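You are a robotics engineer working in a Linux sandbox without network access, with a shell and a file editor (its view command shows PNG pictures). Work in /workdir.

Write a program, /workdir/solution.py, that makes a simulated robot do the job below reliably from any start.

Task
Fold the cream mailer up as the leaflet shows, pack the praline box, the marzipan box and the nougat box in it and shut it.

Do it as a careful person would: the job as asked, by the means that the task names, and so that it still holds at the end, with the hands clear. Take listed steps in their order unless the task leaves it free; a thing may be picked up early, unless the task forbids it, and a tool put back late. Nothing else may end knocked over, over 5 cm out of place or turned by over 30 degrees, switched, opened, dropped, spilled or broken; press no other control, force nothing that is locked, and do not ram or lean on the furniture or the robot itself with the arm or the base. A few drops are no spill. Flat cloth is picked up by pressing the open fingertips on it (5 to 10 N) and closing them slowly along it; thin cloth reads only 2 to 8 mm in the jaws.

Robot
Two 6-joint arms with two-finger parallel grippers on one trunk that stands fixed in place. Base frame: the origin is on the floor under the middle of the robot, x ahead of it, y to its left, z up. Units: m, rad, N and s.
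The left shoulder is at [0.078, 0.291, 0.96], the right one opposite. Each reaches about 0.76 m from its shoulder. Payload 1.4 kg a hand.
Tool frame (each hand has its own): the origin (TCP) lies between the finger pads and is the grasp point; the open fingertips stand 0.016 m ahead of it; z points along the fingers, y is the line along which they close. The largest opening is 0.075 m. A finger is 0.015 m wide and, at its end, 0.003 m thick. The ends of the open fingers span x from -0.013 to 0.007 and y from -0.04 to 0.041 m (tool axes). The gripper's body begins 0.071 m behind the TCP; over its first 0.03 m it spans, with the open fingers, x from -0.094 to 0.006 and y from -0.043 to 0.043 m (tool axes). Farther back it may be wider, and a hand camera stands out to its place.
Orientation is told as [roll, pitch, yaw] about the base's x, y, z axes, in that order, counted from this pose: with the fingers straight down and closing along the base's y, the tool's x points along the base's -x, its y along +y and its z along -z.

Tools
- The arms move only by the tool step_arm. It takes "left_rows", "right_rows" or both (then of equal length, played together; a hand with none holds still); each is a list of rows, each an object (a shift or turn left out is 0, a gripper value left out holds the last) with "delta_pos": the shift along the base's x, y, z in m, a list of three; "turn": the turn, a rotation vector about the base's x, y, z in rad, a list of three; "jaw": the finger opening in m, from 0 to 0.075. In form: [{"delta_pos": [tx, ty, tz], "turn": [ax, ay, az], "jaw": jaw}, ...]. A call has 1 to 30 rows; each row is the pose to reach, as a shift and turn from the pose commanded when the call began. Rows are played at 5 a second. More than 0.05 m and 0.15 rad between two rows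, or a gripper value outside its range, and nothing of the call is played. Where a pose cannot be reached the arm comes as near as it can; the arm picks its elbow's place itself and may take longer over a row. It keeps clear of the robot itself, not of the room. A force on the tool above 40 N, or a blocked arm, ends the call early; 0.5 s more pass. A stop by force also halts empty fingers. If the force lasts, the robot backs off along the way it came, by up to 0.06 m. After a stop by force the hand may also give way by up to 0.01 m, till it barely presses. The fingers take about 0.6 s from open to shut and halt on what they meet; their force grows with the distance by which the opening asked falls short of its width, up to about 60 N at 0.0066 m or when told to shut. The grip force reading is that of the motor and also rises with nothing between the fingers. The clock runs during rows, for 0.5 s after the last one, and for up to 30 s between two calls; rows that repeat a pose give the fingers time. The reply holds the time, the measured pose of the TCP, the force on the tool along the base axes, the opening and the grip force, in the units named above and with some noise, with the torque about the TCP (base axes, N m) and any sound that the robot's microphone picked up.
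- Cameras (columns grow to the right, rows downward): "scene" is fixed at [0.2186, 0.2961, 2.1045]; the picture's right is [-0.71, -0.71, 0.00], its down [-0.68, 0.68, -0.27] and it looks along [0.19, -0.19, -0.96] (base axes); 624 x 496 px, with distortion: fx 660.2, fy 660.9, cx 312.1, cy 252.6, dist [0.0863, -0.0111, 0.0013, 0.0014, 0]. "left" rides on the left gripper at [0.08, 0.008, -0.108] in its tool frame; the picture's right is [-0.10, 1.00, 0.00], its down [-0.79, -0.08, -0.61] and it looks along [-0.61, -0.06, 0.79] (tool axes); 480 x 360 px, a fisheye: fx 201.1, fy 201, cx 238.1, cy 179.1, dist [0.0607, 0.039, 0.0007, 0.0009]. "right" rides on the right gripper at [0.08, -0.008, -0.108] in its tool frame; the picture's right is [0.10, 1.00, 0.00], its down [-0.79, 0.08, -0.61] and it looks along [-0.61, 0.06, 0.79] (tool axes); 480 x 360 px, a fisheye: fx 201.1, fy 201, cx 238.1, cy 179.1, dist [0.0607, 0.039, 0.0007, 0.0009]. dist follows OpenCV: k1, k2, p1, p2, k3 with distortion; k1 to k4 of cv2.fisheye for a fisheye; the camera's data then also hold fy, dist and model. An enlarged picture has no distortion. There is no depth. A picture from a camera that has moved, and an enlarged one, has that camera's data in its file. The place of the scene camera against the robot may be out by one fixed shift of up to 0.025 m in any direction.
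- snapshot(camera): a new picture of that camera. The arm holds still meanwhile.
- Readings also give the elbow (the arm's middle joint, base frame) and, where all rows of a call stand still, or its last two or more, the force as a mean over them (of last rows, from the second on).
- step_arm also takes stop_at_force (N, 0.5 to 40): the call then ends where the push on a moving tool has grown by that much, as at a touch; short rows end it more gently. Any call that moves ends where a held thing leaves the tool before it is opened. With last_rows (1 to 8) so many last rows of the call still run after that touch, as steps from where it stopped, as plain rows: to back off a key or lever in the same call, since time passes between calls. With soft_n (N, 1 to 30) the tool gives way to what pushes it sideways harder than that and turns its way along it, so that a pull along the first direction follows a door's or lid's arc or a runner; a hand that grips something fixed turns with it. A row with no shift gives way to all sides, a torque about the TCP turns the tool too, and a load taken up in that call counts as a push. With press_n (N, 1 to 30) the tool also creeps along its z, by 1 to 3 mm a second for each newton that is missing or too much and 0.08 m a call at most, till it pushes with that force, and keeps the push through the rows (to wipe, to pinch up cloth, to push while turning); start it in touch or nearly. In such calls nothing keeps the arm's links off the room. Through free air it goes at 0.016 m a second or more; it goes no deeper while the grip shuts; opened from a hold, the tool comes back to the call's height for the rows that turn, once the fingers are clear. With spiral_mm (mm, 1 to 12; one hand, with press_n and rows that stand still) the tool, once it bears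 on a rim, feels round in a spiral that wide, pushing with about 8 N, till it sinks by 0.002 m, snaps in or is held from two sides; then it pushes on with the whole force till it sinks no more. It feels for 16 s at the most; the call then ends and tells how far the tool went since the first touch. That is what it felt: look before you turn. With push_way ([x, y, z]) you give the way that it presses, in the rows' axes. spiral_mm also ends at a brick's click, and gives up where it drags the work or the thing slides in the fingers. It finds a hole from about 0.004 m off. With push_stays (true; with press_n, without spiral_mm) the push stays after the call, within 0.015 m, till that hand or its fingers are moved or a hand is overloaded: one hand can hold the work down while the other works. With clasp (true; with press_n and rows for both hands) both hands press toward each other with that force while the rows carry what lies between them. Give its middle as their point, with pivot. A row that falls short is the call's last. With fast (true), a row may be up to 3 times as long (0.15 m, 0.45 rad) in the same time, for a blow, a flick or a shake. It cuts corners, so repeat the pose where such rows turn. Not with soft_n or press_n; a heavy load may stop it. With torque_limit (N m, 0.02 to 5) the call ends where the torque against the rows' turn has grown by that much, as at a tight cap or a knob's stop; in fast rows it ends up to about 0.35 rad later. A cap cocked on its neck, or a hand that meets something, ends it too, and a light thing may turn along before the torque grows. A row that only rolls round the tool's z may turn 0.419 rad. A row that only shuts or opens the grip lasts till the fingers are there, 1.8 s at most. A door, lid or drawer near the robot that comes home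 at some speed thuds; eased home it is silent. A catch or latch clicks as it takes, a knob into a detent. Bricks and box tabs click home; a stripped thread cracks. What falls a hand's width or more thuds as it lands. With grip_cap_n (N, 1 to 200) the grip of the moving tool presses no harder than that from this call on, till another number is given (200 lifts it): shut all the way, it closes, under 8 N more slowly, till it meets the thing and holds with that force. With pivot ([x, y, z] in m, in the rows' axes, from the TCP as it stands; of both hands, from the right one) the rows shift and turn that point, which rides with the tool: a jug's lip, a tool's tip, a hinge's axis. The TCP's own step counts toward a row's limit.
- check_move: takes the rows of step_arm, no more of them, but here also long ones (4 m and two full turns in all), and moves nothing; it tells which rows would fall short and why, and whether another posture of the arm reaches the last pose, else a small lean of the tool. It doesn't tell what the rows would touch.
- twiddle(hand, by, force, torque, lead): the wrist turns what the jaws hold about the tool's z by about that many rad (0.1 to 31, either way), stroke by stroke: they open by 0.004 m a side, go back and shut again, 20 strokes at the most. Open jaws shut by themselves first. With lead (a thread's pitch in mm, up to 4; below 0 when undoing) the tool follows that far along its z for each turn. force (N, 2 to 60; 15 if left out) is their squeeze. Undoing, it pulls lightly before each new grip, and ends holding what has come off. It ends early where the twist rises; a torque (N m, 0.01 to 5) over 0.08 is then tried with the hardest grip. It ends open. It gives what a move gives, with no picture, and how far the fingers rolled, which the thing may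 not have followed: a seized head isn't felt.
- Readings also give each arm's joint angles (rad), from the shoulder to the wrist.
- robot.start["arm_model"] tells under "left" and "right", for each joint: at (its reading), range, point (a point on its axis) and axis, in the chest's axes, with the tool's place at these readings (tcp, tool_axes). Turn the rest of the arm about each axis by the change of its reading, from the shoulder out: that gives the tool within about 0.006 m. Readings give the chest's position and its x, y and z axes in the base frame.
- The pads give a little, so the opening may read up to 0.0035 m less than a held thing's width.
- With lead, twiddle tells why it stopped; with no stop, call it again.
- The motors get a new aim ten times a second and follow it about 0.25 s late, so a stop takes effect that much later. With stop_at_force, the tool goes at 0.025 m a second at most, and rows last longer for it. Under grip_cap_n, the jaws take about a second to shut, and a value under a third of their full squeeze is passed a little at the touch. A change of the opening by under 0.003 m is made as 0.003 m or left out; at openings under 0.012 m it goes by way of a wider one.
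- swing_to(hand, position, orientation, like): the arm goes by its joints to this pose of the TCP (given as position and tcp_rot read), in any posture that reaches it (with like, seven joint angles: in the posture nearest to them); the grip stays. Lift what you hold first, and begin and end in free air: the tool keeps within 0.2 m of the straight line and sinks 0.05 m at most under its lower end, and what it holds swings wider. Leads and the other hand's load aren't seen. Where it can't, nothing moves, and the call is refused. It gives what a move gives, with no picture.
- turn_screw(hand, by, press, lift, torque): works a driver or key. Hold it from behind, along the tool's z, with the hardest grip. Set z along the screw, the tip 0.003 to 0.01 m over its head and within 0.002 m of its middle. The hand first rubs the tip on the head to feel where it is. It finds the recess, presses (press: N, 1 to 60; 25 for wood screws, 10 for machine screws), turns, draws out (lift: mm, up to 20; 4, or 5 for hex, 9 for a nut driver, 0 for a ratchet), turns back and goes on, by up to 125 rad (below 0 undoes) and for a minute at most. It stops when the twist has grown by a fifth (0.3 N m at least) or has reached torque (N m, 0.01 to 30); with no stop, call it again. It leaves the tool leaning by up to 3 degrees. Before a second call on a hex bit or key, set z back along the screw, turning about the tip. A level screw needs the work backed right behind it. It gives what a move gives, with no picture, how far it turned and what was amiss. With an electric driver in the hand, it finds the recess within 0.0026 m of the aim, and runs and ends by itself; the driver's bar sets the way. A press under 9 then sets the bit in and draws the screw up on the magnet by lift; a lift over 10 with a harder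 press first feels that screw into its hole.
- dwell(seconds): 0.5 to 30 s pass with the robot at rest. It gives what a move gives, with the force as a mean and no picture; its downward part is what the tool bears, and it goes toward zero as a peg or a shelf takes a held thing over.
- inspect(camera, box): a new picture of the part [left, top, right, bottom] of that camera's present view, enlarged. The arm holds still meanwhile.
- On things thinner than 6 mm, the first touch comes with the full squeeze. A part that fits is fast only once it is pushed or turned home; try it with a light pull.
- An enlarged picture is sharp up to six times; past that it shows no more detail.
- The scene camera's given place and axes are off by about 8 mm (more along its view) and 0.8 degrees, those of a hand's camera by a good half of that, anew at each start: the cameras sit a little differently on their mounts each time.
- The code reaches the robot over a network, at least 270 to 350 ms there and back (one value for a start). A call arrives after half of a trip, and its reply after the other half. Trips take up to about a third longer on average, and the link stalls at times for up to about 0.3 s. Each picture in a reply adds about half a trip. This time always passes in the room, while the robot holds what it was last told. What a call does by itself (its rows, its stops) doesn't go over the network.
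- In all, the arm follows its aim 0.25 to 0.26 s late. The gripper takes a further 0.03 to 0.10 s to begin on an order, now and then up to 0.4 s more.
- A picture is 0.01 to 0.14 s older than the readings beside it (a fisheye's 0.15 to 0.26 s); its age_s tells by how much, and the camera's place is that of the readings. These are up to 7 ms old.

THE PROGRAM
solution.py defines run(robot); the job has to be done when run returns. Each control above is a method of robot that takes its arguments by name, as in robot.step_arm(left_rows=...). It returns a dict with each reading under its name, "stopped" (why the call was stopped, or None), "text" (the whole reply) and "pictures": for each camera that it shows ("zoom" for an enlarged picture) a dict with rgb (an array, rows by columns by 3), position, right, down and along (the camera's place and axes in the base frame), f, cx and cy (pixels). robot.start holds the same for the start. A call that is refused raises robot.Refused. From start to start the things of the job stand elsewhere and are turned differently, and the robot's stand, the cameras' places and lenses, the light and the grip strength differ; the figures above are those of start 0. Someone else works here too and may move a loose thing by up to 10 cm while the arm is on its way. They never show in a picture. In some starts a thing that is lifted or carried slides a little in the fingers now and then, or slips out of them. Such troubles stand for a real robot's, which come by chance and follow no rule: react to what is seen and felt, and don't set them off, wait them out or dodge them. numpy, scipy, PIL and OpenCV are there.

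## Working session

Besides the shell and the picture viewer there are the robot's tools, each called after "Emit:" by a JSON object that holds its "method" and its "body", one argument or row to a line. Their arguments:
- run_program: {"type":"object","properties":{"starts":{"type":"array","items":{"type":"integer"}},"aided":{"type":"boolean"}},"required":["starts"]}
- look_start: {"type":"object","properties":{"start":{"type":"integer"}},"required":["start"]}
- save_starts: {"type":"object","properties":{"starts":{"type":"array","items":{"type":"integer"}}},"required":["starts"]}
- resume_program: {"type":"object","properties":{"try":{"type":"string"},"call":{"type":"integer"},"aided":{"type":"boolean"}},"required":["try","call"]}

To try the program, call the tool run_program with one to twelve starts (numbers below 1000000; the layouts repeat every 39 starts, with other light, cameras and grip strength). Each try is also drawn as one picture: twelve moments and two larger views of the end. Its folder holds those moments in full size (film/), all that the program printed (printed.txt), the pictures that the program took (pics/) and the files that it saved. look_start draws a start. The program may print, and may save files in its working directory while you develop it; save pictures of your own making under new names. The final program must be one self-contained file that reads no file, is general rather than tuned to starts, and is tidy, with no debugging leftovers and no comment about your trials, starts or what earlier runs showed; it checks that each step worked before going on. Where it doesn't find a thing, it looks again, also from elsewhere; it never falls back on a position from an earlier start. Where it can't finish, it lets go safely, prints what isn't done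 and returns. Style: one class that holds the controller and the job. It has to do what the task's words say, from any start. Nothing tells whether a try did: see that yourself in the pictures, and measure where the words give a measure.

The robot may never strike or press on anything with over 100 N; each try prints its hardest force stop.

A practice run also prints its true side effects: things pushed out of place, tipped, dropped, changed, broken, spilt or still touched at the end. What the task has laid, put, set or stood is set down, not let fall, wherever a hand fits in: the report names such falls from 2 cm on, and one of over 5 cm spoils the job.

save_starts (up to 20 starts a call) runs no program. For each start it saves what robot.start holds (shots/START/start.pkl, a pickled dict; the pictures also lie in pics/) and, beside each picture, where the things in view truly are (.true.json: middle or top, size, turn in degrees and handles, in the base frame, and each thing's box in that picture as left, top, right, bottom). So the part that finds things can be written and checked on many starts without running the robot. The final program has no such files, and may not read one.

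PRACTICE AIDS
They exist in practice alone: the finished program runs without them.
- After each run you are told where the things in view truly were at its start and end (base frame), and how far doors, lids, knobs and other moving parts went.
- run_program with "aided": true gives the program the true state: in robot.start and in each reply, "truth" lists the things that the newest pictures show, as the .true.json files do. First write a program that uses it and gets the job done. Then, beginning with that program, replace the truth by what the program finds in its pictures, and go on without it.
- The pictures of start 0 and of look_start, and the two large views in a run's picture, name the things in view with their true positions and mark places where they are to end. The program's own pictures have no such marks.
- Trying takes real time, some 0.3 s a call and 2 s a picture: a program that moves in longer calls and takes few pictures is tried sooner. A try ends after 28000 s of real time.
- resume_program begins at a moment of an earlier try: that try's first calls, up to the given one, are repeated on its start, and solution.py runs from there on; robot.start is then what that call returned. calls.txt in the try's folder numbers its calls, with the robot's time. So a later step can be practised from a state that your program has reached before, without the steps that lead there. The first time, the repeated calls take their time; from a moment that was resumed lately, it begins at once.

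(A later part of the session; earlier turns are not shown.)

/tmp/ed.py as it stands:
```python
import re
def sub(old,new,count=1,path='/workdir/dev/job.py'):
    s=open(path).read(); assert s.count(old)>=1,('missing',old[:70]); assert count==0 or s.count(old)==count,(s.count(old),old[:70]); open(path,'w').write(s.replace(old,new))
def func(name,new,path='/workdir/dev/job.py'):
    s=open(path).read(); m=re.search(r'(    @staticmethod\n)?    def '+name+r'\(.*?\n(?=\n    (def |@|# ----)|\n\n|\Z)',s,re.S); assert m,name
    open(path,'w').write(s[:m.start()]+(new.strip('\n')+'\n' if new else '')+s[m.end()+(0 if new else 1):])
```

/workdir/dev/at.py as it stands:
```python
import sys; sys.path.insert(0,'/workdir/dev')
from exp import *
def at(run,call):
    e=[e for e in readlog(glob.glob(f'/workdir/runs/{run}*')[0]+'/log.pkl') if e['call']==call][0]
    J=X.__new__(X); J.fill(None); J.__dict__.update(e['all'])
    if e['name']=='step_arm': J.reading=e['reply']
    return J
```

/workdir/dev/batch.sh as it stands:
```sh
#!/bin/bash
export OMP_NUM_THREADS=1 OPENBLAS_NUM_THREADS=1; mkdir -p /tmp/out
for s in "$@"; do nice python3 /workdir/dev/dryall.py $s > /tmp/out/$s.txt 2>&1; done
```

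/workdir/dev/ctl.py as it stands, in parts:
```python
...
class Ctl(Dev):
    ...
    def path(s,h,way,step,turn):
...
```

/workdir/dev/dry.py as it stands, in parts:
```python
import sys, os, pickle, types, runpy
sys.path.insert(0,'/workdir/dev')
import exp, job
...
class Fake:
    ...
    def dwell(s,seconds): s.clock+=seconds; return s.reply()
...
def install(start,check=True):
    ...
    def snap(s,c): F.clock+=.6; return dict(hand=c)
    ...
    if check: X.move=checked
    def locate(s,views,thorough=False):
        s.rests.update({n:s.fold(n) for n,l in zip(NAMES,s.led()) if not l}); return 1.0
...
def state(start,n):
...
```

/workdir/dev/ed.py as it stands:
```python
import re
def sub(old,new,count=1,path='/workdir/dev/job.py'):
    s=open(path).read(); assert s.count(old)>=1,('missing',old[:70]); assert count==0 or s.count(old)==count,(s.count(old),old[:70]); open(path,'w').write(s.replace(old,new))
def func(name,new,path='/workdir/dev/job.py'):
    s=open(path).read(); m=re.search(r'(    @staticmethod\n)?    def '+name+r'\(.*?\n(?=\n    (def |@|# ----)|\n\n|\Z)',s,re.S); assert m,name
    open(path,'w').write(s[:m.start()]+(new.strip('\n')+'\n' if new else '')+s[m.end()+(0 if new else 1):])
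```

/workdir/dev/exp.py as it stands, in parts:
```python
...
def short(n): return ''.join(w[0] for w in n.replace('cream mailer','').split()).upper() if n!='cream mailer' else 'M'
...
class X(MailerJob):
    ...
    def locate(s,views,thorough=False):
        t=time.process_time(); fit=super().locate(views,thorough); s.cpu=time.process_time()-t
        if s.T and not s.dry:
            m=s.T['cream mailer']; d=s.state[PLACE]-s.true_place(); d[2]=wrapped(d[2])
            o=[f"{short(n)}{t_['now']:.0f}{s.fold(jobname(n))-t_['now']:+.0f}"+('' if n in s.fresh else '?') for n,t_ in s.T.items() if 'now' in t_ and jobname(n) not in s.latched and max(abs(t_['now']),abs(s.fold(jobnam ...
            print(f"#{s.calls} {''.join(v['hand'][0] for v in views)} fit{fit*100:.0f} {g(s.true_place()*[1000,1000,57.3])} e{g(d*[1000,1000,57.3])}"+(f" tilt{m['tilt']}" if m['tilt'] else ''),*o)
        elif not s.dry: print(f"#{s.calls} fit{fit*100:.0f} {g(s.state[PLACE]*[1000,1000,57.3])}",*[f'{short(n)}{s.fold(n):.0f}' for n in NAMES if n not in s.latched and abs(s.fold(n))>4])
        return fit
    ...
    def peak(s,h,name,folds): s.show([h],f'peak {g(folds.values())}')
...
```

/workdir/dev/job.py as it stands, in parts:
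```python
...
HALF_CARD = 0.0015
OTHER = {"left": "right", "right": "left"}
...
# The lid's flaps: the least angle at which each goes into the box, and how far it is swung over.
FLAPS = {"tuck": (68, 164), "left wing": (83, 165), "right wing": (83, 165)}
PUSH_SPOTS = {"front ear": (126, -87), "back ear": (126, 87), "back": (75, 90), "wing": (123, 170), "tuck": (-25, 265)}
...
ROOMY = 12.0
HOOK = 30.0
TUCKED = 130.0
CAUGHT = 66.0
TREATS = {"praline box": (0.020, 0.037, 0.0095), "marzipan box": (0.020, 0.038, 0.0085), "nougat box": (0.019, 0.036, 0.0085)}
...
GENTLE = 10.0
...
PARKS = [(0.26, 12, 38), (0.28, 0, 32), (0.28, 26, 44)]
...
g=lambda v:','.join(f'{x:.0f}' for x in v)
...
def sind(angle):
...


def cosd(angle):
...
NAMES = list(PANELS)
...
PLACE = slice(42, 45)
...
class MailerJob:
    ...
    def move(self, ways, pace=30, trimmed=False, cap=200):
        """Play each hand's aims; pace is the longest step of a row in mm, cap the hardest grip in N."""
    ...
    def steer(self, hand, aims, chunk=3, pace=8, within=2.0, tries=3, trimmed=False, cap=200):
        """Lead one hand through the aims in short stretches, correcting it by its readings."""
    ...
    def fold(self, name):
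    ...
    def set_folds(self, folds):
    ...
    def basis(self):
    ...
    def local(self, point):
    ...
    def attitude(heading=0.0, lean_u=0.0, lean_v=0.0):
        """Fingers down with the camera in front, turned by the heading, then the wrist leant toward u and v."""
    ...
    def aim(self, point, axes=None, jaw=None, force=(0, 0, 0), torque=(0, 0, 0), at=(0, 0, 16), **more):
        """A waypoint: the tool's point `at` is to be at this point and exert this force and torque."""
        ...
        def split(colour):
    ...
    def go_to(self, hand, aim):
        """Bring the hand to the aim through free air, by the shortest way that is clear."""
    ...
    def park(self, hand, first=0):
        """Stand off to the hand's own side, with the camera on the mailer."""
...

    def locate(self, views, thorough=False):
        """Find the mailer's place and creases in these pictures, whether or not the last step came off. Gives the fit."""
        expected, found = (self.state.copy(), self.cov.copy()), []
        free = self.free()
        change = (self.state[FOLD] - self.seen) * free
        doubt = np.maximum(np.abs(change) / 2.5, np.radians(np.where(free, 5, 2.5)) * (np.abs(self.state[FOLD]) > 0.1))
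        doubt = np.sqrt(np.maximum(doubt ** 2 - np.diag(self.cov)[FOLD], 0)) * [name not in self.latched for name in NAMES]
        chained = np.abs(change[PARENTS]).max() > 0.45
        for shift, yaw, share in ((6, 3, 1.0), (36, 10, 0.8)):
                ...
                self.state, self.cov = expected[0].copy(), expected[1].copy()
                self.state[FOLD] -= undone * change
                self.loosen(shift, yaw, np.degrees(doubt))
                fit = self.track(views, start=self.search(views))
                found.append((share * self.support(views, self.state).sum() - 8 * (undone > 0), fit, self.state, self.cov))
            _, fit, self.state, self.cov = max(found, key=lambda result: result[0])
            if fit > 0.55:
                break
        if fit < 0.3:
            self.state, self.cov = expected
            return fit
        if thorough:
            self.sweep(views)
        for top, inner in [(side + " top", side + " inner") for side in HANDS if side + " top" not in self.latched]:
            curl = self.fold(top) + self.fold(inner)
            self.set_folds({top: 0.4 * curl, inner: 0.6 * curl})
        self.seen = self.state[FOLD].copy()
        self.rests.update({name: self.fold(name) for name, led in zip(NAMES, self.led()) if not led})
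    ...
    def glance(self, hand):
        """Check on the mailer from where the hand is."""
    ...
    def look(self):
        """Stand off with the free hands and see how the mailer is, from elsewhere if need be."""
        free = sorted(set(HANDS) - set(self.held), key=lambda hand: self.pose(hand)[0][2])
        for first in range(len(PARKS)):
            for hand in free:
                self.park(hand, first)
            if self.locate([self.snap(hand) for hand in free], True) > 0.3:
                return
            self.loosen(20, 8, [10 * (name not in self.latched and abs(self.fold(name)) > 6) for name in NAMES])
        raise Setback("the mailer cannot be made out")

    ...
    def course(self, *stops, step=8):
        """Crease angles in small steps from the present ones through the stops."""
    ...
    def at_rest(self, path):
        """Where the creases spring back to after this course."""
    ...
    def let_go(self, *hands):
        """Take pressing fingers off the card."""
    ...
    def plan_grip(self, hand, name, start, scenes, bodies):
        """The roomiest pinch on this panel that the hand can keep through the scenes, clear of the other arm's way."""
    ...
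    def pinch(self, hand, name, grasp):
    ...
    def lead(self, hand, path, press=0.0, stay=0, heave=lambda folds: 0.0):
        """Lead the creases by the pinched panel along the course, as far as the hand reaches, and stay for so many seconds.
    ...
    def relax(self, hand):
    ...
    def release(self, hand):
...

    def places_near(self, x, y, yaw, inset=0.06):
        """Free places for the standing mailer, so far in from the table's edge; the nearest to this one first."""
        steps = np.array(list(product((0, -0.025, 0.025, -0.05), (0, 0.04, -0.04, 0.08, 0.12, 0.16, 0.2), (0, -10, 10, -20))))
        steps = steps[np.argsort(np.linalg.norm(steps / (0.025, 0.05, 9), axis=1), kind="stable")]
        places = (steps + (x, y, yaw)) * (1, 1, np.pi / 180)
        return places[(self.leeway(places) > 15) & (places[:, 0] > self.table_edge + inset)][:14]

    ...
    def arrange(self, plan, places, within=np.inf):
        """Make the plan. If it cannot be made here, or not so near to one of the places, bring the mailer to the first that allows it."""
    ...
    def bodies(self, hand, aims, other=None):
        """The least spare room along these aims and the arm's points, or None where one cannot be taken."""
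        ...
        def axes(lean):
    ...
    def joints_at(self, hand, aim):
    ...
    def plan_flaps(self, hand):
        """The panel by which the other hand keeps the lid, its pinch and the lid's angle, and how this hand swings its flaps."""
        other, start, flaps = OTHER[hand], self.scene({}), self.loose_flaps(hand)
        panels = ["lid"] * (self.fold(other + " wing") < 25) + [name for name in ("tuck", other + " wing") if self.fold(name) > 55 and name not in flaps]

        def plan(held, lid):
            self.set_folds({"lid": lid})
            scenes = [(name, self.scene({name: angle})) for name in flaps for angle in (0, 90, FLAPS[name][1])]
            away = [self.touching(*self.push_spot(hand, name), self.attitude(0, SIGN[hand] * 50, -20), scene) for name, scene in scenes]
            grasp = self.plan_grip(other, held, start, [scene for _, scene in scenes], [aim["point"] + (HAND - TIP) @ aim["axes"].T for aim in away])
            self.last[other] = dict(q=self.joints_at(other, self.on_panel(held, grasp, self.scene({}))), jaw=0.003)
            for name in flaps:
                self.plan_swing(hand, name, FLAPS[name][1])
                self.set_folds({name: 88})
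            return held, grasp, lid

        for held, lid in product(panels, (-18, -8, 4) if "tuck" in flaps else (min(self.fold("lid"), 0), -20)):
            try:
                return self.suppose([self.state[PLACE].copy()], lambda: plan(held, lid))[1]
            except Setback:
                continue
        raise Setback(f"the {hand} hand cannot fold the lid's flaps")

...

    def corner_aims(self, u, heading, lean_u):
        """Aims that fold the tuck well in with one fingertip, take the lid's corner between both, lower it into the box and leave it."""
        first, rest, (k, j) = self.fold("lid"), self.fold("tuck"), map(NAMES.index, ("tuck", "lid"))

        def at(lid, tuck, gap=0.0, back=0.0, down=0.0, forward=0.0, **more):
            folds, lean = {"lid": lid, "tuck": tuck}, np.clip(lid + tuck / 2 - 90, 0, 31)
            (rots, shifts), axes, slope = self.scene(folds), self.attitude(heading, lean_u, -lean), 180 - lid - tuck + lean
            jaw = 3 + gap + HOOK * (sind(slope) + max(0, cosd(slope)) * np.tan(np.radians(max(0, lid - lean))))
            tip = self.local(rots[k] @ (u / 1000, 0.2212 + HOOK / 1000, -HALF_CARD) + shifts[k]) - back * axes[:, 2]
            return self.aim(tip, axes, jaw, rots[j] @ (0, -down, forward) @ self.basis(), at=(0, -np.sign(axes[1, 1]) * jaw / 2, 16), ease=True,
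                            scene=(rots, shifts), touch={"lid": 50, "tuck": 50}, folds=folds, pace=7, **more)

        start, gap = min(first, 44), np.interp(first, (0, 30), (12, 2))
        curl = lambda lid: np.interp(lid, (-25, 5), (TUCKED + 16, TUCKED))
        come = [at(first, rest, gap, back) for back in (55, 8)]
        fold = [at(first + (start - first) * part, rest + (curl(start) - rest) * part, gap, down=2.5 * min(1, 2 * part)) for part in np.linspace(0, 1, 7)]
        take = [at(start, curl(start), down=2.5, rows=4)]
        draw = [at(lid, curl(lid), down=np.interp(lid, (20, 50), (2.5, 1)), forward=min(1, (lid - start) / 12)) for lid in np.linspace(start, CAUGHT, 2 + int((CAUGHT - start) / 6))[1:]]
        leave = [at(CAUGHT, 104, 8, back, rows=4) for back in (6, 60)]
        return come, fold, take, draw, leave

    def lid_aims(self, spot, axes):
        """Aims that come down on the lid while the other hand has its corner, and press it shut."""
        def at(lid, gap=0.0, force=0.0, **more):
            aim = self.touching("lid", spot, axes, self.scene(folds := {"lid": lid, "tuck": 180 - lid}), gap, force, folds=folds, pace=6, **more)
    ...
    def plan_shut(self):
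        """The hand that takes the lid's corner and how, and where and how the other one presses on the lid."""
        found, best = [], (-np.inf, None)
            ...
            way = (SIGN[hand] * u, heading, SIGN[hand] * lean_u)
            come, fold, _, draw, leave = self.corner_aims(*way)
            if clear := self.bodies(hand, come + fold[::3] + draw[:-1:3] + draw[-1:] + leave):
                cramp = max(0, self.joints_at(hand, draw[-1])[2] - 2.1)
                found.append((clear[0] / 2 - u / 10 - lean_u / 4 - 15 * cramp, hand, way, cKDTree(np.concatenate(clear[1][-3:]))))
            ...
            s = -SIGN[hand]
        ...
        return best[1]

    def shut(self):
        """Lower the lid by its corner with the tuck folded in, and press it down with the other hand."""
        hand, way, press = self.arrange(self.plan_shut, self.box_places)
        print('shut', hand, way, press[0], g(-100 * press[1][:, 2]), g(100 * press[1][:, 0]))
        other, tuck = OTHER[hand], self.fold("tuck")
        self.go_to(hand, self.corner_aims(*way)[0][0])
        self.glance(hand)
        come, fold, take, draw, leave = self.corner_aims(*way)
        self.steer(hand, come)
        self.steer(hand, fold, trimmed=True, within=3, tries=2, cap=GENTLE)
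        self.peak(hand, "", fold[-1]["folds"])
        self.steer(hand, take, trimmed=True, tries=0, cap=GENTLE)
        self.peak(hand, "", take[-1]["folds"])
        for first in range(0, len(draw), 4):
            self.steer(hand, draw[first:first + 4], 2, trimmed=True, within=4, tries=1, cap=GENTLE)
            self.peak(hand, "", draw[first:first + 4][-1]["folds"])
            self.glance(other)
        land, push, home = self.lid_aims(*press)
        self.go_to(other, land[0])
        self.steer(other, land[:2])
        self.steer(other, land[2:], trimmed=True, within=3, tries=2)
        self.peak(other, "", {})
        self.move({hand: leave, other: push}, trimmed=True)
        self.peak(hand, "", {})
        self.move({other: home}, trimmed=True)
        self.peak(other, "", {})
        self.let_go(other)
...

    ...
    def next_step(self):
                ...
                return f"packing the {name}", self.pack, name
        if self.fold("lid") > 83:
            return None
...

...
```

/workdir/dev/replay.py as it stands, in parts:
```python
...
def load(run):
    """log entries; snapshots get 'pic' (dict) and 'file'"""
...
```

```bash
cd /workdir; cat > /tmp/e1.py <<'E'
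import sys; sys.path.insert(0,'/workdir/dev')
from ed import *
sub("def locate(self, views, thorough=False):","def locate(self, views, thorough=False, least=0.3):")
sub("        if fit < 0.3:\n            self.state, self.cov = expected","        if fit < least:\n            self.state, self.cov = expected")
sub("""        for first in range(len(PARKS)):
            for hand in free:
                self.park(hand, first)
            if self.locate([self.snap(hand) for hand in free], True) > 0.3:""","""        for first, least in enumerate((0.45, 0.42, 0.35)):
            for hand in free:
                self.park(hand, first)
            if self.locate([self.snap(hand) for hand in free], True, least) >= least:""")
sub("""        if self.fold("lid") > 83:""","""        if self.fold("lid") > 83 and self.tries["shutting the lid"]:""")
sub("def places_near(self, x, y, yaw, inset=0.06):","def places_near(self, x, y, yaw, inset=0.07):")
E
python3 /tmp/e1.py; sed -i 's/def locate(s,views,thorough=False):/def locate(s,views,*more):/; s/fit=super().locate(views,thorough)/fit=super().locate(views,*more)/' dev/exp.py; grep -n "locate" dev/dry.py; grep -h " fit[0-9]" runs/064*/out.txt runs/063*/out.txt | grep -E "^#[0-9]+ (lr|rl) " | sed -E 's/.*fit([0-9]+).*/\1/' | sort -n | head -30 | tr '\n' ' '; echo; grep -h " fit[0-9]" runs/064*/out.txt runs/063*/out.txt | grep -E "^#[0-9]+ (l|r) " | sed -E 's/.*fit([0-9]+).*/\1/' | sort -n | head -30 | tr '\n' ' '; printf '064_start28 412\n' > dev/resume.txt; cat dev/dry.py | head -70
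```

```text
92:    def locate(s,views,thorough=False):
94:    X.locate=locate; X.spot_treat=lambda s,v,n:n in s.blocks; X.gripping=lambda s,h:h in s.held or bool(s.carried); X.check_grip=lambda s,n:None; X.survey=lambda s:([s.anchor(h) for h in HANDS],s.look())
24 28 32 68 68 71 71 72 72 72 72 73 73 73 74 74 74 75 75 76 77 77 77 77 77 78 79 79 79 80 
43 45 47 48 48 48 52 52 53 54 55 56 56 57 58 58 59 59 61 61 62 62 64 64 64 64 64 64 64 65 import sys, os, pickle, types, runpy
sys.path.insert(0,'/workdir/dev')
import exp, job
from exp import *
from scipy.spatial import cKDTree
from plot import Plot, save
def cloud(w):
    F=[]
    for z in np.r_[16:-30:-3,-30:-65:-6]:
        xs=np.interp(z,[-54,-49,-40,-21,16],[-96,-75,-57,-39,-7]); t=np.interp(z,[-64,-50,-40,-11,16],[24,22,18.6,6.6,2])
        for x in np.linspace(xs,6.5,max(3,int((6.5-xs)/5))):
            for s in(1,-1): F+=[(x,s*w/2,z),(x,s*(w/2+t),z)]
    B=[(x,y,z) for x in np.linspace(-96,6,14) for y in np.linspace(-43,43,12) for z in(-58,-72,-85) if z!=-72 or abs(y)>42 or x in(-96,6)]
    B+=[(-44+29*np.cos(a),29*np.sin(a),z) for a in np.arange(0,6.28,.3) for z in np.arange(-85,-200,-8)]
    B+=[(x,y,-125) for x in np.arange(-15,75,6) for y in(-7,7)]+[(85+x,y,-115+z) for x in(-16,0,16) for y in(-22,0,22) for z in(-16,0,16)]
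    return np.array(F+B)/1000
def panel_cloud(k):
    uv=np.stack(np.meshgrid(np.arange(-230,230,3.),np.arange(-130,290,3.)),-1).reshape(-1,2)/1000; uv=uv[covered(MASKS[k],uv)]; return np.c_[uv,0*uv[:,0]]
PC=[panel_cloud(k) for k in range(len(NAMES))]
def body(J,h,row):
    p,R=J.true_pose(h,row['q']); C=cloud(row['jaw']*1000); pts=J.forward(h,row['q'])[2]
    arm=np.concatenate([np.linspace(pts[i],pts[i+1],8) for i in(1,2,3)]); return p+C@R.T,C,arm
SHOTS=[]
def draw(J,title=''):
    rots,shifts=J.frames(); P=[Plot(-260,260,-10,300,400,gx=50,title=title+' u-z'),Plot(-220,300,-10,300,400,gx=50,title='v-z'),Plot(-260,260,-150,160,400,gx=50,title='u-v')]; ax=[[0,2],[1,2],[0,1]]
    for p,a in zip(P,ax):
        for k,n in enumerate(NAMES): p.line(J.local(np.c_[np.array(PANELS[n][3])/1000,np.zeros(len(PANELS[n][3]))]@rots[k].T+shifts[k])[:,a],6,True)
        for i,h in enumerate(HANDS):
            W,_,arm=body(J,h,J.last[h]); p.dots(J.local(W)[:,a],i,.6); p.line(J.local(arm)[:,a],i,t=2)
    SHOTS.extend(P); save(SHOTS[-15:],3)
class Fake:
    class Refused(Exception): pass
    def __init__(s,start): s.start=start; s.clock=0
    def reply(s):
        J=s.J; r=dict(clock=s.clock,stopped=None,text='')
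        for h in HANDS:
            q=J.last[h]['q']; p,R=J.forward(h,q)[:2]
            r.update({h+'_position':p,h+'_tcp_rot':Rotation.from_matrix(R@DOWNWARD).as_euler('xyz'),h+'_joint angles':np.insert(q,2,0),h+'_width':max(J.jaw[h],0.002),h+'_ft_force':np.zeros(3),h+'_wrist_torque':np.zeros(3),h+'_grip_force':0})
        return r
    def step_arm(s,**kw):
        for h in HANDS:
            rows=kw.get(h+'_rows')
            if rows:
                P=np.array([[0,0,0]]+[r['delta_pos'] for r in rows]); Q=Rotation.from_rotvec([[0,0,0]]+[r['turn'] for r in rows])
                a=np.linalg.norm(np.diff(P,axis=0),axis=1).max(); b=(Q[1:]*Q[:-1].inv()).magnitude().max(); n=len(rows)
                if a>0.048 or b>0.145: print('   !! ROW TOO LONG',h,round(a,3),round(b,3))
        s.clock+=n*.2+.85; return s.reply()
    def swing_to(s,**kw): return s.reply()
    def dwell(s,seconds): s.clock+=seconds; return s.reply()
EDGES=[300,216,256,170,192,162,288,310,276,162,240,308,284,162,240,208,288,162,292,284,232,208,162,280,296,228,162,162,162,228,308,292,240,162,310,208,200,248,260]
LEAF={}
def install(start,check=True):
    L=pickle.load(open('/workdir/dev/layouts.pkl','rb'))[start%39]; m=L['cream mailer']; st=pickle.load(open(f'/workdir/shots/{start%39}/start.pkl','rb')); F=Fake(st)
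    init=X.__init__
    def new(s,robot,resume=None):
        init(s,robot,resume); s.robot=F; F.J=s; s.dry=True; F.clock=0
        if not resume:
            s.state[PLACE]=*m['centre'][:2],np.radians(m['yaw']); s.T=dict(L); true_blocks(s,L); s.table_edge=EDGES[start%39]/1000
            s.blocks['leaflet']=(np.array([LEAF.get(start%39,EDGES[start%39]+450)/1000+.1,m['centre'][1]-.03,.72]),0.,np.array([.1,.2,.3]))
    X.__init__=new
    def snap(s,c): F.clock+=.6; return dict(hand=c)
    X.snap=snap; X.track=lambda s,*a,**k:1.0; X.seat_camera=X.track; X.zoom=X.use_truth=lambda s,*a,**k:None; X.search_blank=lambda s,v:(1.0,s.state[PLACE].copy())
    X.mark=lambda s,n:print(f'[{n}] {F.clock:.0f}s'); X.draw=draw; X.show=lambda s,*a:None
    move=X.move
    def checked(s,ways,pace=30,trimmed=False,cap=200):
        plans={h:s.plan(h,a,pace) for h,a in ways.items()}; n=max(map(len,plans.values())); worst={}; state=s.state.copy()
        def note(k,d,i):
            if d<worst.get(k,(1e9,))[0]: worst[k]=(d,i)
        for i in range(1,n):
            rows={h:plans[h][min(i,len(plans[h])-1)] if h in plans else s.last[h] for h in HANDS}
```

```bash
cd /workdir; sed -i 's/enumerate((0.45, 0.42, 0.35))/enumerate((0.5, 0.45, 0.4))/' dev/job.py; sed -i 's/def locate(s,views,thorough=False):/def locate(s,views,thorough=False,least=0):/' dev/dry.py; sed -n 88,100p dev/dry.py; rm -f /tmp/out/*; nohup dev/batch.sh $(seq 0 38) > /dev/null 2>&1 & sleep 100; cat /tmp/out/0.txt | cut -c1-150
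```

```text
            fr=[f for f in __import__('traceback').extract_stack() if f.name not in('go','st','steer','travel','checked','<module>','_run_code','run_path','_run_module_code')][-2:]
            print('  ',' '.join(f'{f.name}:{f.lineno}' for f in fr),f'({n-1} rows)',', '.join(f'{k} {d:.0f}@{i}' for k,(d,i) in bad.items()))
        return move(s,ways,pace,trimmed,cap)
    if check: X.move=checked
    def locate(s,views,thorough=False,least=0):
        s.rests.update({n:s.fold(n) for n,l in zip(NAMES,s.led()) if not l}); return 1.0
    X.locate=locate; X.spot_treat=lambda s,v,n:n in s.blocks; X.gripping=lambda s,h:h in s.held or bool(s.carried); X.check_grip=lambda s,n:None; X.survey=lambda s:([s.anchor(h) for h in HANDS],s.look())
    X.look_inside=lambda s,n:(s.packed.add(n),s.blocks.pop(n,None))
    roll=X.roll_side
    def rolled(s,*a): roll(s,*a); s.clicks=2
    X.roll_side=rolled
    return F
def verbose():
== 1 raising the wing sim 17 cpu 0 at 488,235,-97
wing [ 17.2 -24.1  95.5] [ 17.  -34.   92.5] hold [-50. 181.   4.] 10.000000000000012
== 2 raising the back wall sim 127 cpu 11 at 365,200,-115
back 162.0 [114.2 172.8   0. ] [-0.9 -0.4  0. ] [-30. -34.   4.]
crease [420. 200. -92.] 75.0 [-65. -82.   4.] [-37.3 -48.6  79. ]
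== 3 raising the front wall sim 252 cpu 18 at 420,200,-92
front [0.4 0.9 0. ] 76 112 hold [64. -8.  4.] [ 38.3 -33.3  86.2]
== 4 holding the front wall for the right side sim 307 cpu 19 at 420,200,-92
side [395. 110. -90.] [ -43.3 -101.8    0. ] [0.6 0.8 0. ]
== 5 turning the right front ear in sim 331 cpu 26 at 395,110,-90
swing right front ear 78,-18,60 78,-18,60 78,-18,60 79,-0,62 78,18,60 78,18,60 78,18,60 78,18,60
== 6 turning the right back ear in sim 360 cpu 29 at 395,110,-90
swing right back ear 47,20,86 47,20,86 47,20,86 64,19,75 64,0,77 64,-19,75 64,-19,75 47,-20,86 46,-39,80 46,-39,80
== 7 rolling the right side up sim 395 cpu 33 at 395,110,-90
swing back 91,-0,41 91,16,39
roll (-15, -15, 20)
== 8 pressing the right side home sim 460 cpu 35 at 395,110,-90
== 9 holding the front wall for the left side sim 470 cpu 35 at 395,110,-90
side [395. 110. -90.] [  26.2 -106.     0. ] [-0.8  0.6  0. ]
== 10 turning the left front ear in sim 484 cpu 40 at 395,110,-90
swing left front ear -64,-19,75 -64,-19,75 -64,-19,75 -64,-19,75 -64,0,77 -64,19,75 -64,19,75 -64,19,75
== 11 turning the left back ear in sim 513 cpu 43 at 395,110,-90
swing left back ear -47,-0,88 -47,20,86 -47,20,86 -64,19,75 -64,-0,77 -64,-0,77 -64,-0,77 -64,-0,77 -47,-20,86 -46,-39,80
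== 12 rolling the left side up sim 551 cpu 47 at 395,110,-90
roll (-15, -15, 20)
== 13 pressing the left side home sim 595 cpu 48 at 395,110,-90
== 14 packing the praline box sim 605 cpu 48 at 395,110,-90
praline box (180, 27, 0, 0) 15
== 15 packing the marzipan box sim 651 cpu 48 at 395,110,-90
marzipan box (180, 27, 0, 0) -15
== 16 packing the nougat box sim 700 cpu 49 at 395,110,-90
nougat box (192, 27, 0, 0) 0
== 17 folding the tuck sim 748 cpu 49 at 395,110,-90
flaps lid -18 [ 68. 161.   0.] [-1.  -0.2  0. ]
swing tuck -26,-21,94 0,-21,98 -0,-21,98 -0,-21,98 -0,-21,98 -0,-21,98 -0,-21,98 -0,-41,91
swing left wing -91,-16,39 -91,-16,39 -91,-16,39 -76,-35,54 -76,-35,54 -76,-35,54 -73,-53,43 -67,-70,26
== 18 folding the right wing sim 835 cpu 63 at 395,110,-90
flaps tuck -29.000000000000004 [-23.  268.5   0. ] [ 0.8 -0.6  0. ]
swing right wing 91,16,39 91,16,39 91,16,39 79,-0,62 64,-19,75 64,-19,75 62,-37,69 60,-57,57
== 19 shutting the lid sim 891 cpu 71 at 395,110,-90
shut left (-27, 90, -10) (50, 178) 34,-0,94 47,-87,-17
LEFT: None sim 957 cpu 72
```

Emit:
{"method": "resume_program", "body": {
  "try": "064_start28",
  "call": 412,
  "aided": true
}}

```text
start 28: the program ran to its end; ended at 1338 s after 52 calls; force stops 0; side effects: none; picture: runs/065_start28/film.png
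truly, at the start (base frame, m): cream mailer middle [0.397, 0.241, 0.721], turned -155.0 degrees; praline box middle [0.45, -0.134, 0.739], turned -177.0 degrees; cream mailer inside top [0.399, 0.237, 0.723], turned -155.0 degrees; marzipan box middle [0.372, -0.138, 0.738], turned -177.0 degrees; nougat box middle [0.294, -0.142, 0.738], turned -177.0 degrees; cream mailer right back ear middle [0.334, 0.119, 0.721], turned to 0.0 degrees (shut 90.0, open 0.0); cream mailer right outer wall middle [0.288, 0.19, 0.721], turned to -0.0 degrees (shut 90.0, open 0.0); cream mailer back wall middle [0.433, 0.163, 0.721], turned to -0.0 degrees (shut 90.0, open 0.0); cream mailer right wall top middle [0.257, 0.175, 0.721], turned to 0.0 degrees (shut 90.0, open 0.0); treats board middle [0.372, -0.138, 0.725], turned -177.0 degrees; cream mailer right inner wall middle [0.226, 0.161, 0.721], turned to 0.0 degrees (shut 90.0, open 0.0); cream mailer right front ear middle [0.263, 0.271, 0.721], turned to -0.0 degrees (shut 90.0, open 0.0); cream mailer right lid wing middle [0.378, 0.045, 0.721], turned to 0.0 degrees (shut 90.0, open 0.0); cream mailer front wall middle [0.361, 0.318, 0.721], turned to 0.0 degrees (shut 90.0, open 0.0); cream mailer lid middle [0.469, 0.087, 0.721], turned to -0.0 degrees (shut 90.0, open 0.0); cream mailer left back ear middle [0.531, 0.21, 0.721], turned to 0.0 degrees (shut 90.0, open 0.0)
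truly, at the end (base frame, m): cream mailer middle [0.399, 0.112, 0.721], turned -85.0 degrees; praline box middle [0.402, 0.164, 0.732], turned 97.0 degrees; marzipan box middle [0.406, 0.068, 0.731], turned 95.0 degrees; cream mailer left wall top middle [0.391, 0.197, 0.785], turned to 81.1 degrees (shut 90.0, open 0.0); cream mailer right wall top middle [0.408, 0.028, 0.785], turned to 82.2 degrees (shut 90.0, open 0.0); cream mailer left lid wing middle [0.388, 0.188, 0.78], turned to 92.5 degrees (shut 90.0, open 0.0); cream mailer right lid wing middle [0.402, 0.036, 0.78], turned to 91.0 degrees (shut 90.0, open 0.0); cream mailer left outer wall middle [0.391, 0.2, 0.753], turned to 89.6 degrees (shut 90.0, open 0.0); cream mailer right outer wall middle [0.408, 0.024, 0.753], turned to 89.6 degrees (shut 90.0, open 0.0); cream mailer right inner wall middle [0.407, 0.031, 0.754], turned to 97.1 degrees (shut 90.0, open 0.0); cream mailer tuck flap middle [0.351, 0.108, 0.792], turned to 103.8 degrees (shut 90.0, open 0.0); cream mailer lid middle [0.403, 0.113, 0.802], turned to 69.1 degrees (shut 90.0, open 0.0); treats board middle [0.372, -0.138, 0.725], turned -177.0 degrees; cream mailer front wall middle [0.345, 0.107, 0.753], turned to 89.2 degrees (shut 90.0, open 0.0); cream mailer back wall middle [0.453, 0.117, 0.753], turned to 91.2 degrees (shut 90.0, open 0.0)
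truly, parts that move: cream mailer right back ear turns from 90 (shut) to 0 (open) degrees: 0 at the start, -60 to 162.1 on the way, 89.5 at the end; cream mailer right outer wall turns from 90 (shut) to 0 (open) degrees: -0 at the start, -0 to 90.4 on the way, 89.6 at the end; cream mailer back wall turns from 90 (shut) to 0 (open) degrees: -0 at the start, -0 to 155.4 on the way, 91.2 at the end; cream mailer right wall top turns from 90 (shut) to 0 (open) degrees: 0 at the start, 0 to 98 on the way, 82.2 at the end; cream mailer right inner wall turns from 90 (shut) to 0 (open) degrees: 0 at the start, 0 to 110.2 on the way, 97.1 at the end; cream mailer right front ear turns from 90 (shut) to 0 (open) degrees: -0 at the start, -0 to 152.5 on the way, 89.5 at the end; cream mailer right lid wing turns from 90 (shut) to 0 (open) degrees: 0 at the start, -18.7 to 172 on the way, 91 at the end; cream mailer front wall turns from 90 (shut) to 0 (open) degrees: 0 at the start, 0 to 110.9 on the way, 89.2 at the end
```

```bash
cd /workdir; sed 's/R[BF]E=[0-9?]* //g; s/L[BF]E=[0-9?]* //g; s/[RL][OI]W=[0-9?]* //g; s/[RL]WT=[0-9?]* //g; s/[FB]W=[0-9?]* //g' runs/065_start28/out.txt | cut -c1-190
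```

```text
#416 lr fit70 400,109,-84 e9,3,-0 RLW91-0 L-22+4 TF92-1 LLW93-0
== #416 1233s shutting the lid
shut left (-12, -90, -20) (50, 178) 64,19,75 44,-88,-15
#418 l fit66 400,109,-84 e8,0,-1 RLW91-0 L-22+5 TF92-3 LLW93-1
#424 peak -17,142 1254s l=-12,61,145 e=-1,-2,-3 r=1 F=0.3,0.2,0.5 w=43   | 400,109,-84 RLW=91 L=-25 TF=145 LLW=93
#425 peak -17,142 1256s l=-12,63,149 e=0,1,1 r=1 F=0.4,0.3,-0.9 w=32   | 401,109,-84 RLW=91 L=-22 TF=146 LLW=93
#428 peak 6,130 1261s l=-11,28,151 e=1,4,3 r=1 F=0.5,-1.2,-3.7 w=27   | 401,109,-84 RLW=91 TF=135 LLW=93
#429 r fit69 401,109,-84 e9,3,-0 RLW91-0 TF135-20 LLW93-1
#432 peak 30,130 1267s l=-8,-7,129 e=2,3,1 r=1 F=-0.4,-1.9,-2.2 w=27   | 401,109,-84 RLW=91 L=25 TF=139 LLW=93
#433 r fit73 401,109,-84 e9,2,-0 RLW91+1 L25+4 TF139-0 LLW93-4
#435 peak 54,130 1272s l=-8,-29,100 e=2,1,2 r=1 F=-0.8,-1.4,-2.4 w=27   | 400,110,-84 RLW=91 L=50 TF=139 LLW=93
#436 r fit67 400,110,-84 e9,2,-0 RLW91+5 L50+4 TF139-8 LLW93-4
#438 peak 66,130 1276s l=-9,-37,76 e=0,-4,-4 r=1 F=-0.9,0.8,-4.3 w=30   | 400,110,-84 RLW=91 L=70 TF=135 LLW=93
#439 r fit57 400,110,-84 e9,3,0 RLW91+7 L70+3 TF135-5 LLW93-4
#445 peak  1292s r=50,0,92 e=0,-0,1 r=0 F=0.1,-0.0,1.0 w=0   | 400,111,-84 RLW=91 L=70 TF=135 LLW=93
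#446 peak  1295s l=-39,-81,125 e=-10,-6,-5 r=2 F=-0.1,0.0,-0.2 w=48   | 400,112,-84 RLW=91 L=84 TF=95 LLW=92
#447 peak  1298s r=51,-5,64 e=1,0,-6 r=1 F=0.7,-0.1,-7.0 w=0   | 400,112,-84 RLW=91 L=91 TF=92 LLW=92?
#452 rl fit72 399,112,-85 e10,2,0 RLW91+7 L69+5 TF104-15 LLW92-4
== #452 1312s shutting the lid
Setback in shutting the lid: the hands find no place where they can work on the mailer.
#456 rl fit70 399,112,-85 e9,3,1 RLW91+7 L69+5 TF104-16? LLW92-3
== #456 1320s shutting the lid
Setback in shutting the lid: the hands find no place where they can work on the mailer.
#460 lr fit71 399,112,-85 e8,3,0 RLW91+7 L69+4 TF104-16 LLW92-4
== #460 1329s shutting the lid
Setback in shutting the lid: the hands find no place where they can work on the mailer.
#464 lr fit70 399,112,-85 e8,3,0 RLW91+7 L69+5 TF104-16 LLW92-3
LEFT shutting the lid 1336.8
```

```bash
cd /workdir; ls -d runs/051*; python3 - <<'E'
import sys; sys.path.insert(0,'/workdir/dev')
from replay import *
for run,a in (('051',358),('065',444)):
    d,L=load(run)
    for e in L:
        T=e['reply'].get('truth')
        if e['call']>=a and T and e['name'] in('step_arm','dwell') and e['call']<a+(40 if run=='051' else 8):
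            print(run,e['call'],f"{e['reply']['clock']:.0f}",' '.join(f"{short(x['name'])}={x['now']:.1f}" for x in T if short(x['name']) in('L','TF','RLW','LLW','FW','BW','RIW','LIW')),[l for l in e['reply']['text'].split('\n') if 'heard' in l])
d,L=load('065'); T=[e for e in L if e['reply'].get('truth')][-1]['reply']['truth']
for x in T:
    if short(x['name']) in('L','TF','M'): print(x)
E
grep -a "parts that move" -r runs/051*/printed.txt | head -2; ls /tmp/out; tail -qn1 /tmp/out/*.txt | sort | uniq -c | sort -rn | head -40
```

```text
runs/051_start12
051 358 970 LLW=88.6 RLW=100.0 LIW=97.7 RIW=86.6 TF=73.4 []
051 361 974 RLW=100.0 RIW=86.6 L=-8.3 TF=73.4 LLW=88.6 FW=89.5 BW=90.5 []
051 362 977 RIW=86.6 RLW=100.0 L=-8.3 FW=89.5 BW=90.5 LLW=88.6 TF=73.4 []
051 363 978 RIW=86.6 RLW=100.0 L=-8.3 FW=89.5 BW=90.5 LLW=88.6 TF=73.4 []
051 364 979 RIW=86.6 RLW=100.0 L=-8.3 FW=89.5 BW=90.5 LLW=88.6 TF=73.4 []
051 365 980 RIW=86.6 RLW=100.0 L=-8.3 FW=89.5 BW=90.5 LLW=88.6 TF=73.4 []
051 366 984 RIW=86.6 RLW=100.0 FW=89.5 L=-8.3 BW=90.5 LLW=88.6 TF=73.4 []
051 367 991 RIW=86.6 RLW=100.0 TF=73.4 LLW=88.6 FW=89.5 L=-8.3 BW=90.5 LIW=97.7 []
051 368 992 RIW=86.6 RLW=100.0 TF=73.4 LLW=88.6 L=-8.3 FW=89.5 BW=90.5 LIW=97.7 []
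051 370 996 LLW=88.6 RIW=86.6 TF=73.4 L=-8.3 RLW=100.0 FW=89.5 BW=90.5 LIW=97.7 []
051 371 998 LLW=88.6 RIW=86.6 TF=73.4 L=-8.3 RLW=100.0 FW=89.5 BW=90.5 LIW=97.7 []
051 372 999 LLW=88.6 RIW=86.6 L=-8.3 TF=73.4 RLW=100.0 FW=89.5 BW=90.5 LIW=97.7 []
051 373 1000 LLW=88.6 RIW=86.6 TF=73.4 L=-8.3 RLW=100.0 FW=89.5 BW=90.5 LIW=97.7 []
051 374 1003 RLW=100.0 RIW=86.6 LLW=88.6 TF=73.4 L=13.2 LIW=97.7 FW=89.5 BW=91.2 []
051 375 1006 RLW=99.9 TF=73.1 RIW=86.6 LLW=88.6 L=28.8 LIW=97.7 FW=89.5 []
051 376 1007 RLW=99.9 TF=72.7 RIW=86.6 LLW=88.6 L=31.0 LIW=97.7 FW=89.5 []
051 377 1010 LLW=88.6 RLW=99.9 RIW=86.6 TF=115.5 L=11.5 LIW=97.7 BW=91.2 []
051 378 1012 RLW=99.9 LLW=88.6 RIW=86.6 TF=115.5 L=22.6 LIW=97.7 BW=91.2 []
051 379 1014 RLW=99.9 LLW=88.6 RIW=86.6 TF=115.5 L=37.5 LIW=97.7 FW=89.5 []
051 380 1016 RLW=99.9 LLW=88.6 RIW=86.6 TF=115.5 L=42.7 LIW=97.7 FW=89.5 []
051 381 1020 RIW=86.7 RLW=99.8 LLW=88.9 L=85.5 LIW=97.7 TF=94.0 FW=89.4 []
051 382 1022 RIW=86.7 RLW=99.8 LLW=89.1 L=91.5 LIW=97.7 TF=89.2 FW=89.3 []
051 383 1025 RIW=86.7 RLW=99.8 LLW=89.1 L=91.5 LIW=97.7 TF=89.0 FW=89.4 []
051 384 1028 RIW=86.7 RLW=99.8 L=91.3 LLW=89.1 LIW=97.7 TF=88.2 FW=89.4 []
051 385 1032 RIW=86.7 RLW=99.8 L=91.3 TF=88.2 FW=89.4 LLW=89.1 LIW=97.7 []
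051 386 1035 LLW=89.1 LIW=97.7 RIW=86.7 RLW=99.8 L=91.3 FW=89.4 BW=91.0 []
065 444 1290 TF=134.6 L=69.8 RLW=91.0 FW=89.5 RIW=97.1 LLW=92.6 []
065 445 1292 TF=134.6 L=69.8 RLW=91.0 FW=89.5 RIW=97.1 LLW=92.6 []
065 446 1295 RLW=91.0 RIW=97.1 L=84.2 TF=95.0 BW=91.2 FW=89.5 LLW=92.5 []
065 447 1298 RLW=91.0 RIW=97.1 L=91.4 BW=91.2 TF=92.0 FW=89.3 []
065 448 1301 RLW=91.0 L=69.1 TF=103.8 RIW=97.1 LLW=92.5 BW=91.2 FW=89.2 []
065 449 1306 TF=103.8 L=69.1 LLW=92.5 FW=89.2 LIW=98.2 RLW=91.0 BW=91.2 []
065 450 1312 LLW=92.5 RLW=91.0 LIW=98.2 RIW=97.1 L=69.1 TF=103.8 []
{'name': 'cream mailer', 'centre': [0.399, 0.112, 0.721], 'size': [0.176, 0.108, 0.003], 'yaw': -85.0, 'tilt': 0, 'foot_top_z': [0.72, 0.723]}
{'name': 'cream mailer tuck flap', 'centre': [0.351, 0.108, 0.792], 'handles': [[0.349, 0.108, 0.772]], 'moves': 'turns', 'axis': [0.1, -1.0, 0.0], 'pivot': [0.354, 0.108, 0.82], 'now': 103.8, 'shut_open': [90.0, 0.0]}
{'name': 'cream mailer lid', 'centre': [0.403, 0.113, 0.802], 'moves': 'turns', 'axis': [0.1, -1.0, 0.0], 'pivot': [0.452, 0.117, 0.784], 'now': 69.1, 'shut_open': [90.0, 0.0]}
0.txt
1.txt
10.txt
11.txt
12.txt
13.txt
14.txt
15.txt
16.txt
17.txt
18.txt
19.txt
2.txt
20.txt
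21.txt
22.txt
23.txt
24.txt
25.txt
26.txt
3.txt
4.txt
5.txt
6.txt
7.txt
8.txt
9.txt
      2 LEFT: None sim 937 cpu 70
      1 LEFT: holding the front wall for the right side sim 368 cpu 180
      1 LEFT: holding the front wall for the right side sim 316 cpu 178
      1 LEFT: None sim 993 cpu 75
      1 LEFT: None sim 981 cpu 72
      1 LEFT: None sim 977 cpu 77
      1 LEFT: None sim 977 cpu 75
      1 LEFT: None sim 976 cpu 72
      1 LEFT: None sim 971 cpu 71
      1 LEFT: None sim 969 cpu 73
      1 LEFT: None sim 965 cpu 71
      1 LEFT: None sim 964 cpu 70
      1 LEFT: None sim 961 cpu 71
      1 LEFT: None sim 957 cpu 72
      1 LEFT: None sim 950 cpu 65
      1 LEFT: None sim 947 cpu 68
      1 LEFT: None sim 945 cpu 71
      1 LEFT: None sim 943 cpu 68
      1 LEFT: None sim 943 cpu 66
      1 LEFT: None sim 941 cpu 70
      1 LEFT: None sim 938 cpu 72
      1 LEFT: None sim 933 cpu 67
      1 LEFT: None sim 930 cpu 67
      1 LEFT: None sim 1129 cpu 106
      1 LEFT: None sim 1021 cpu 77
      1 == 17 folding the tuck sim 734 cpu 49 at 395,110,-90
```

```bash
cd /workdir
cat > /tmp/e1.py <<'E'
import sys; sys.path.insert(0,'/workdir/dev')
from ed import *
func('corner_aims','''    def corner_aims(self, u, heading, lean_u):
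        """Aims that draw the lid forward with one fingertip on its tuck, take its corner between both, lower it into the box and leave it.

        Only the tuck's spring keeps the lid shut, so the tuck is folded no farther than it takes to get it in."""
        first, rest, (k, j) = self.fold("lid"), self.fold("tuck"), map(NAMES.index, ("tuck", "lid"))

        def at(lid, tuck, gap=0.0, back=0.0, share=0.0, **more):
            folds, lean = {"lid": lid, "tuck": tuck}, np.clip(lid + tuck / 2 - 90, 0, 31)
            (rots, shifts), axes, slope = self.scene(folds), self.attitude(heading, lean_u, -lean), 180 - lid - tuck + lean
            jaw = 3 + gap + HOOK * max(cosd(slope) < 0, sind(slope) + cosd(slope) * np.tan(np.radians(max(0, lid - lean))))
            tip = self.local(rots[k] @ (u / 1000, 0.2212 + HOOK / 1000, -HALF_CARD) + shifts[k]) - back * axes[:, 2]
            force = share * rots[j] @ (0, -np.interp(tuck, (90, 115), (3, 1.5)), min(1, (lid - first) / 12)) @ self.basis()
            return self.aim(tip, axes, jaw, force, at=(0, -np.sign(axes[1, 1]) * jaw / 2, 16), ease=True,
                            scene=(rots, shifts), touch={"lid": 50, "tuck": 50}, folds=folds, pace=7, **more)

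        bent = max(rest + 6, 88)
        stops = np.array([(first, rest), (min(first + 12, max(first, 26)), bent), (max(first, 30), max(bent, 96)), (46, TUCKED), (CAUGHT, TUCKED)])
        parts = np.cumsum(np.r_[0, np.linalg.norm(np.diff(stops, axis=0) / (6, 9), axis=1)])
        path = [[np.interp(part, parts, column) for column in stops.T] for part in np.linspace(0, parts[-1], 2 + int(parts[-1]))]
        gap = lambda lid, tuck: np.interp(lid + tuck, (105, 140), (10, 0))
        come = [at(first, rest, gap(first, rest) + 2, back) for back in (55, 8)]
        work = [at(lid, tuck, gap(lid, tuck), share=min(1, count / 2)) for count, (lid, tuck) in enumerate(path)]
        return come, work, [at(CAUGHT, 104, 8, back, rows=4) for back in (6, 60)]
''')
sub("""            come, fold, _, draw, leave = self.corner_aims(*way)
            if clear := self.bodies(hand, come + fold[::3] + draw[:-1:3] + draw[-1:] + leave):
                cramp = max(0, self.joints_at(hand, draw[-1])[2] - 2.1)""","""            come, work, leave = self.corner_aims(*way)
            if clear := self.bodies(hand, come + work[:-1:3] + work[-1:] + leave):
                cramp = max(0, self.joints_at(hand, work[-1])[2] - 2.1)""")
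func('shut','''    def shut(self):
        """Lower the lid by its corner with the tuck folded in, and press it down with the other hand."""
        hand, way, press = self.arrange(self.plan_shut, self.box_places)
        print('shut', hand, way, press[0], g(-100 * press[1][:, 2]), g(100 * press[1][:, 0]))
        other = OTHER[hand]
        self.go_to(hand, self.corner_aims(*way)[0][0])
        self.glance(hand)
        come, work, leave = self.corner_aims(*way)
        self.steer(hand, come)
        draw = [aim for aim in work if aim["folds"]["tuck"] < 108]
        for stretch in filter(None, (draw[:6], draw[6:], work[len(draw):])):
            self.steer(hand, stretch, 2, trimmed=True, within=4, tries=1, cap=GENTLE)
            self.peak(hand, "", stretch[-1]["folds"])
            self.glance(other)
        land, push, home = self.lid_aims(*press)
        self.go_to(other, land[0])
        self.steer(other, land[:2])
        self.steer(other, land[2:], trimmed=True, within=3, tries=1)
        self.peak(other, "", {})
        self.move({hand: leave, other: push}, trimmed=True)
        self.peak(hand, "", {})
        self.move({other: home}, trimmed=True)
        self.peak(other, "", {})
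        self.reading = self.robot.dwell(seconds=SETTLE)
        self.let_go(other)
''')
sub("HOOK = 30.0\nTUCKED = 130.0\n","HOOK = 32.0\nTUCKED = 118.0\nSETTLE = 28\n")
sub('"tuck": (68, 164)','"tuck": (52, 124)')
sub("if self.fold(name) > 55 and name not in flaps","if self.fold(name) > 45 and name not in flaps")
sub("""                self.set_folds({name: 88})
            return held, grasp, lid""","""                self.set_folds(self.at_rest([{name: FLAPS[name][1]}]))
            return held, grasp, lid""")
E
python3 /tmp/e1.py; cat > /tmp/t1.py <<'E'
import sys; sys.path.insert(0,'/workdir/dev')
from at import *
import time
for run,call,T in (('064_start28',412,68),('064_start0',607,60),('064_start28',434,73)):
    J=at(run,call); t=time.process_time(); J.set_folds({'tuck':T})
    print(run,J.state[PLACE]*[1000,1000,57.3],J.fold('lid'),J.fold('tuck'))
    try:
        h,way,press=J.plan_shut(); print(h,way,press[0],g(-100*press[1][:,2]),g(100*press[1][:,0]),time.process_time()-t)
        if call!=607: print(' '.join(f"({g(a['folds'].values())}|{g(J.local(a['point'])[1:])}|{a['jaw']*1000:.0f})" for a in sum(J.corner_aims(*way),[])))
    except Setback as e: print(e)
J=at('064_start28',412); print(J.plan_grip('left','tuck',J.scene({}),[J.scene({'tuck':t}) for t in (90,55)],[]))
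E
python3 /tmp/t1.py; cat > dev/resume.txt <<'E'
064_start28 412
job.SETTLE=0.5
J.look(); gr=J.plan_grip('left','tuck',J.scene({}),[J.scene({'tuck':t}) for t in (90,55)],[]); J.pinch('left','tuck',gr); J.lead('left',J.course({'tuck':52}),3,2); J.peak('left','',{}); J.relax('left'); J.release('left'); job.MOST_TRIES=1
E
```

```text
064_start28 [410.5 108.8 -84.7] -16.067519505531063 68.0
left (-42, 90, -20) (50, 178) 34,-0,94 0,-100,0 0.541265806
(-16,68|62,237|47) (-16,68|62,193|47) (-16,68|62,185|45) (-12,75|52,183|45) (-8,81|42,179|45) (-4,88|34,174|45) (1,89|23,170|45) (7,91|12,166|45) (13,92|3,160|46) (19,93|-7,154|45) (25,95|-15,146|44) (30,97|-22,138|44) (35,102|-25,129|42) (39,108|-27,121|40) (43,114|-28,113|38) (48,118|-30,105|36) (54,118|-34,96|36) (60,118|-37,87|36) (66,118|-38,77|37) (66,104|-49,83|50) (66,104|-74,128|50)
064_start0 [354.4 128.2 -86.3] -25.67140905649683 59.99999999999999
left (-12, -90, -20) (62, 178) 34,20,92 4,-98,20 1.888075092
064_start28 [409.3 115.  -83.5] 52.895573299094146 73.0
right (27, 90, 20) (-50, 178) -34,20,92 -4,-98,20 3.0060608540000002
(53,73|-53,164|60) (53,73|-53,120|60) (53,73|-53,112|58) (53,82|-51,108|53) (53,90|-47,105|48) (52,99|-43,104|45) (50,106|-37,105|41) (47,114|-32,107|38) (49,118|-31,104|36) (55,118|-34,95|36) (60,118|-37,86|36) (66,118|-39,77|37) (66,104|-49,83|50) (66,104|-74,127|50)
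(array([0. , 0.3, 0. ]), array([[-1. ,  0. , -0.3],
       [ 0.3, -0. , -1. ],
       [-0. , -1. ,  0. ]]))
```

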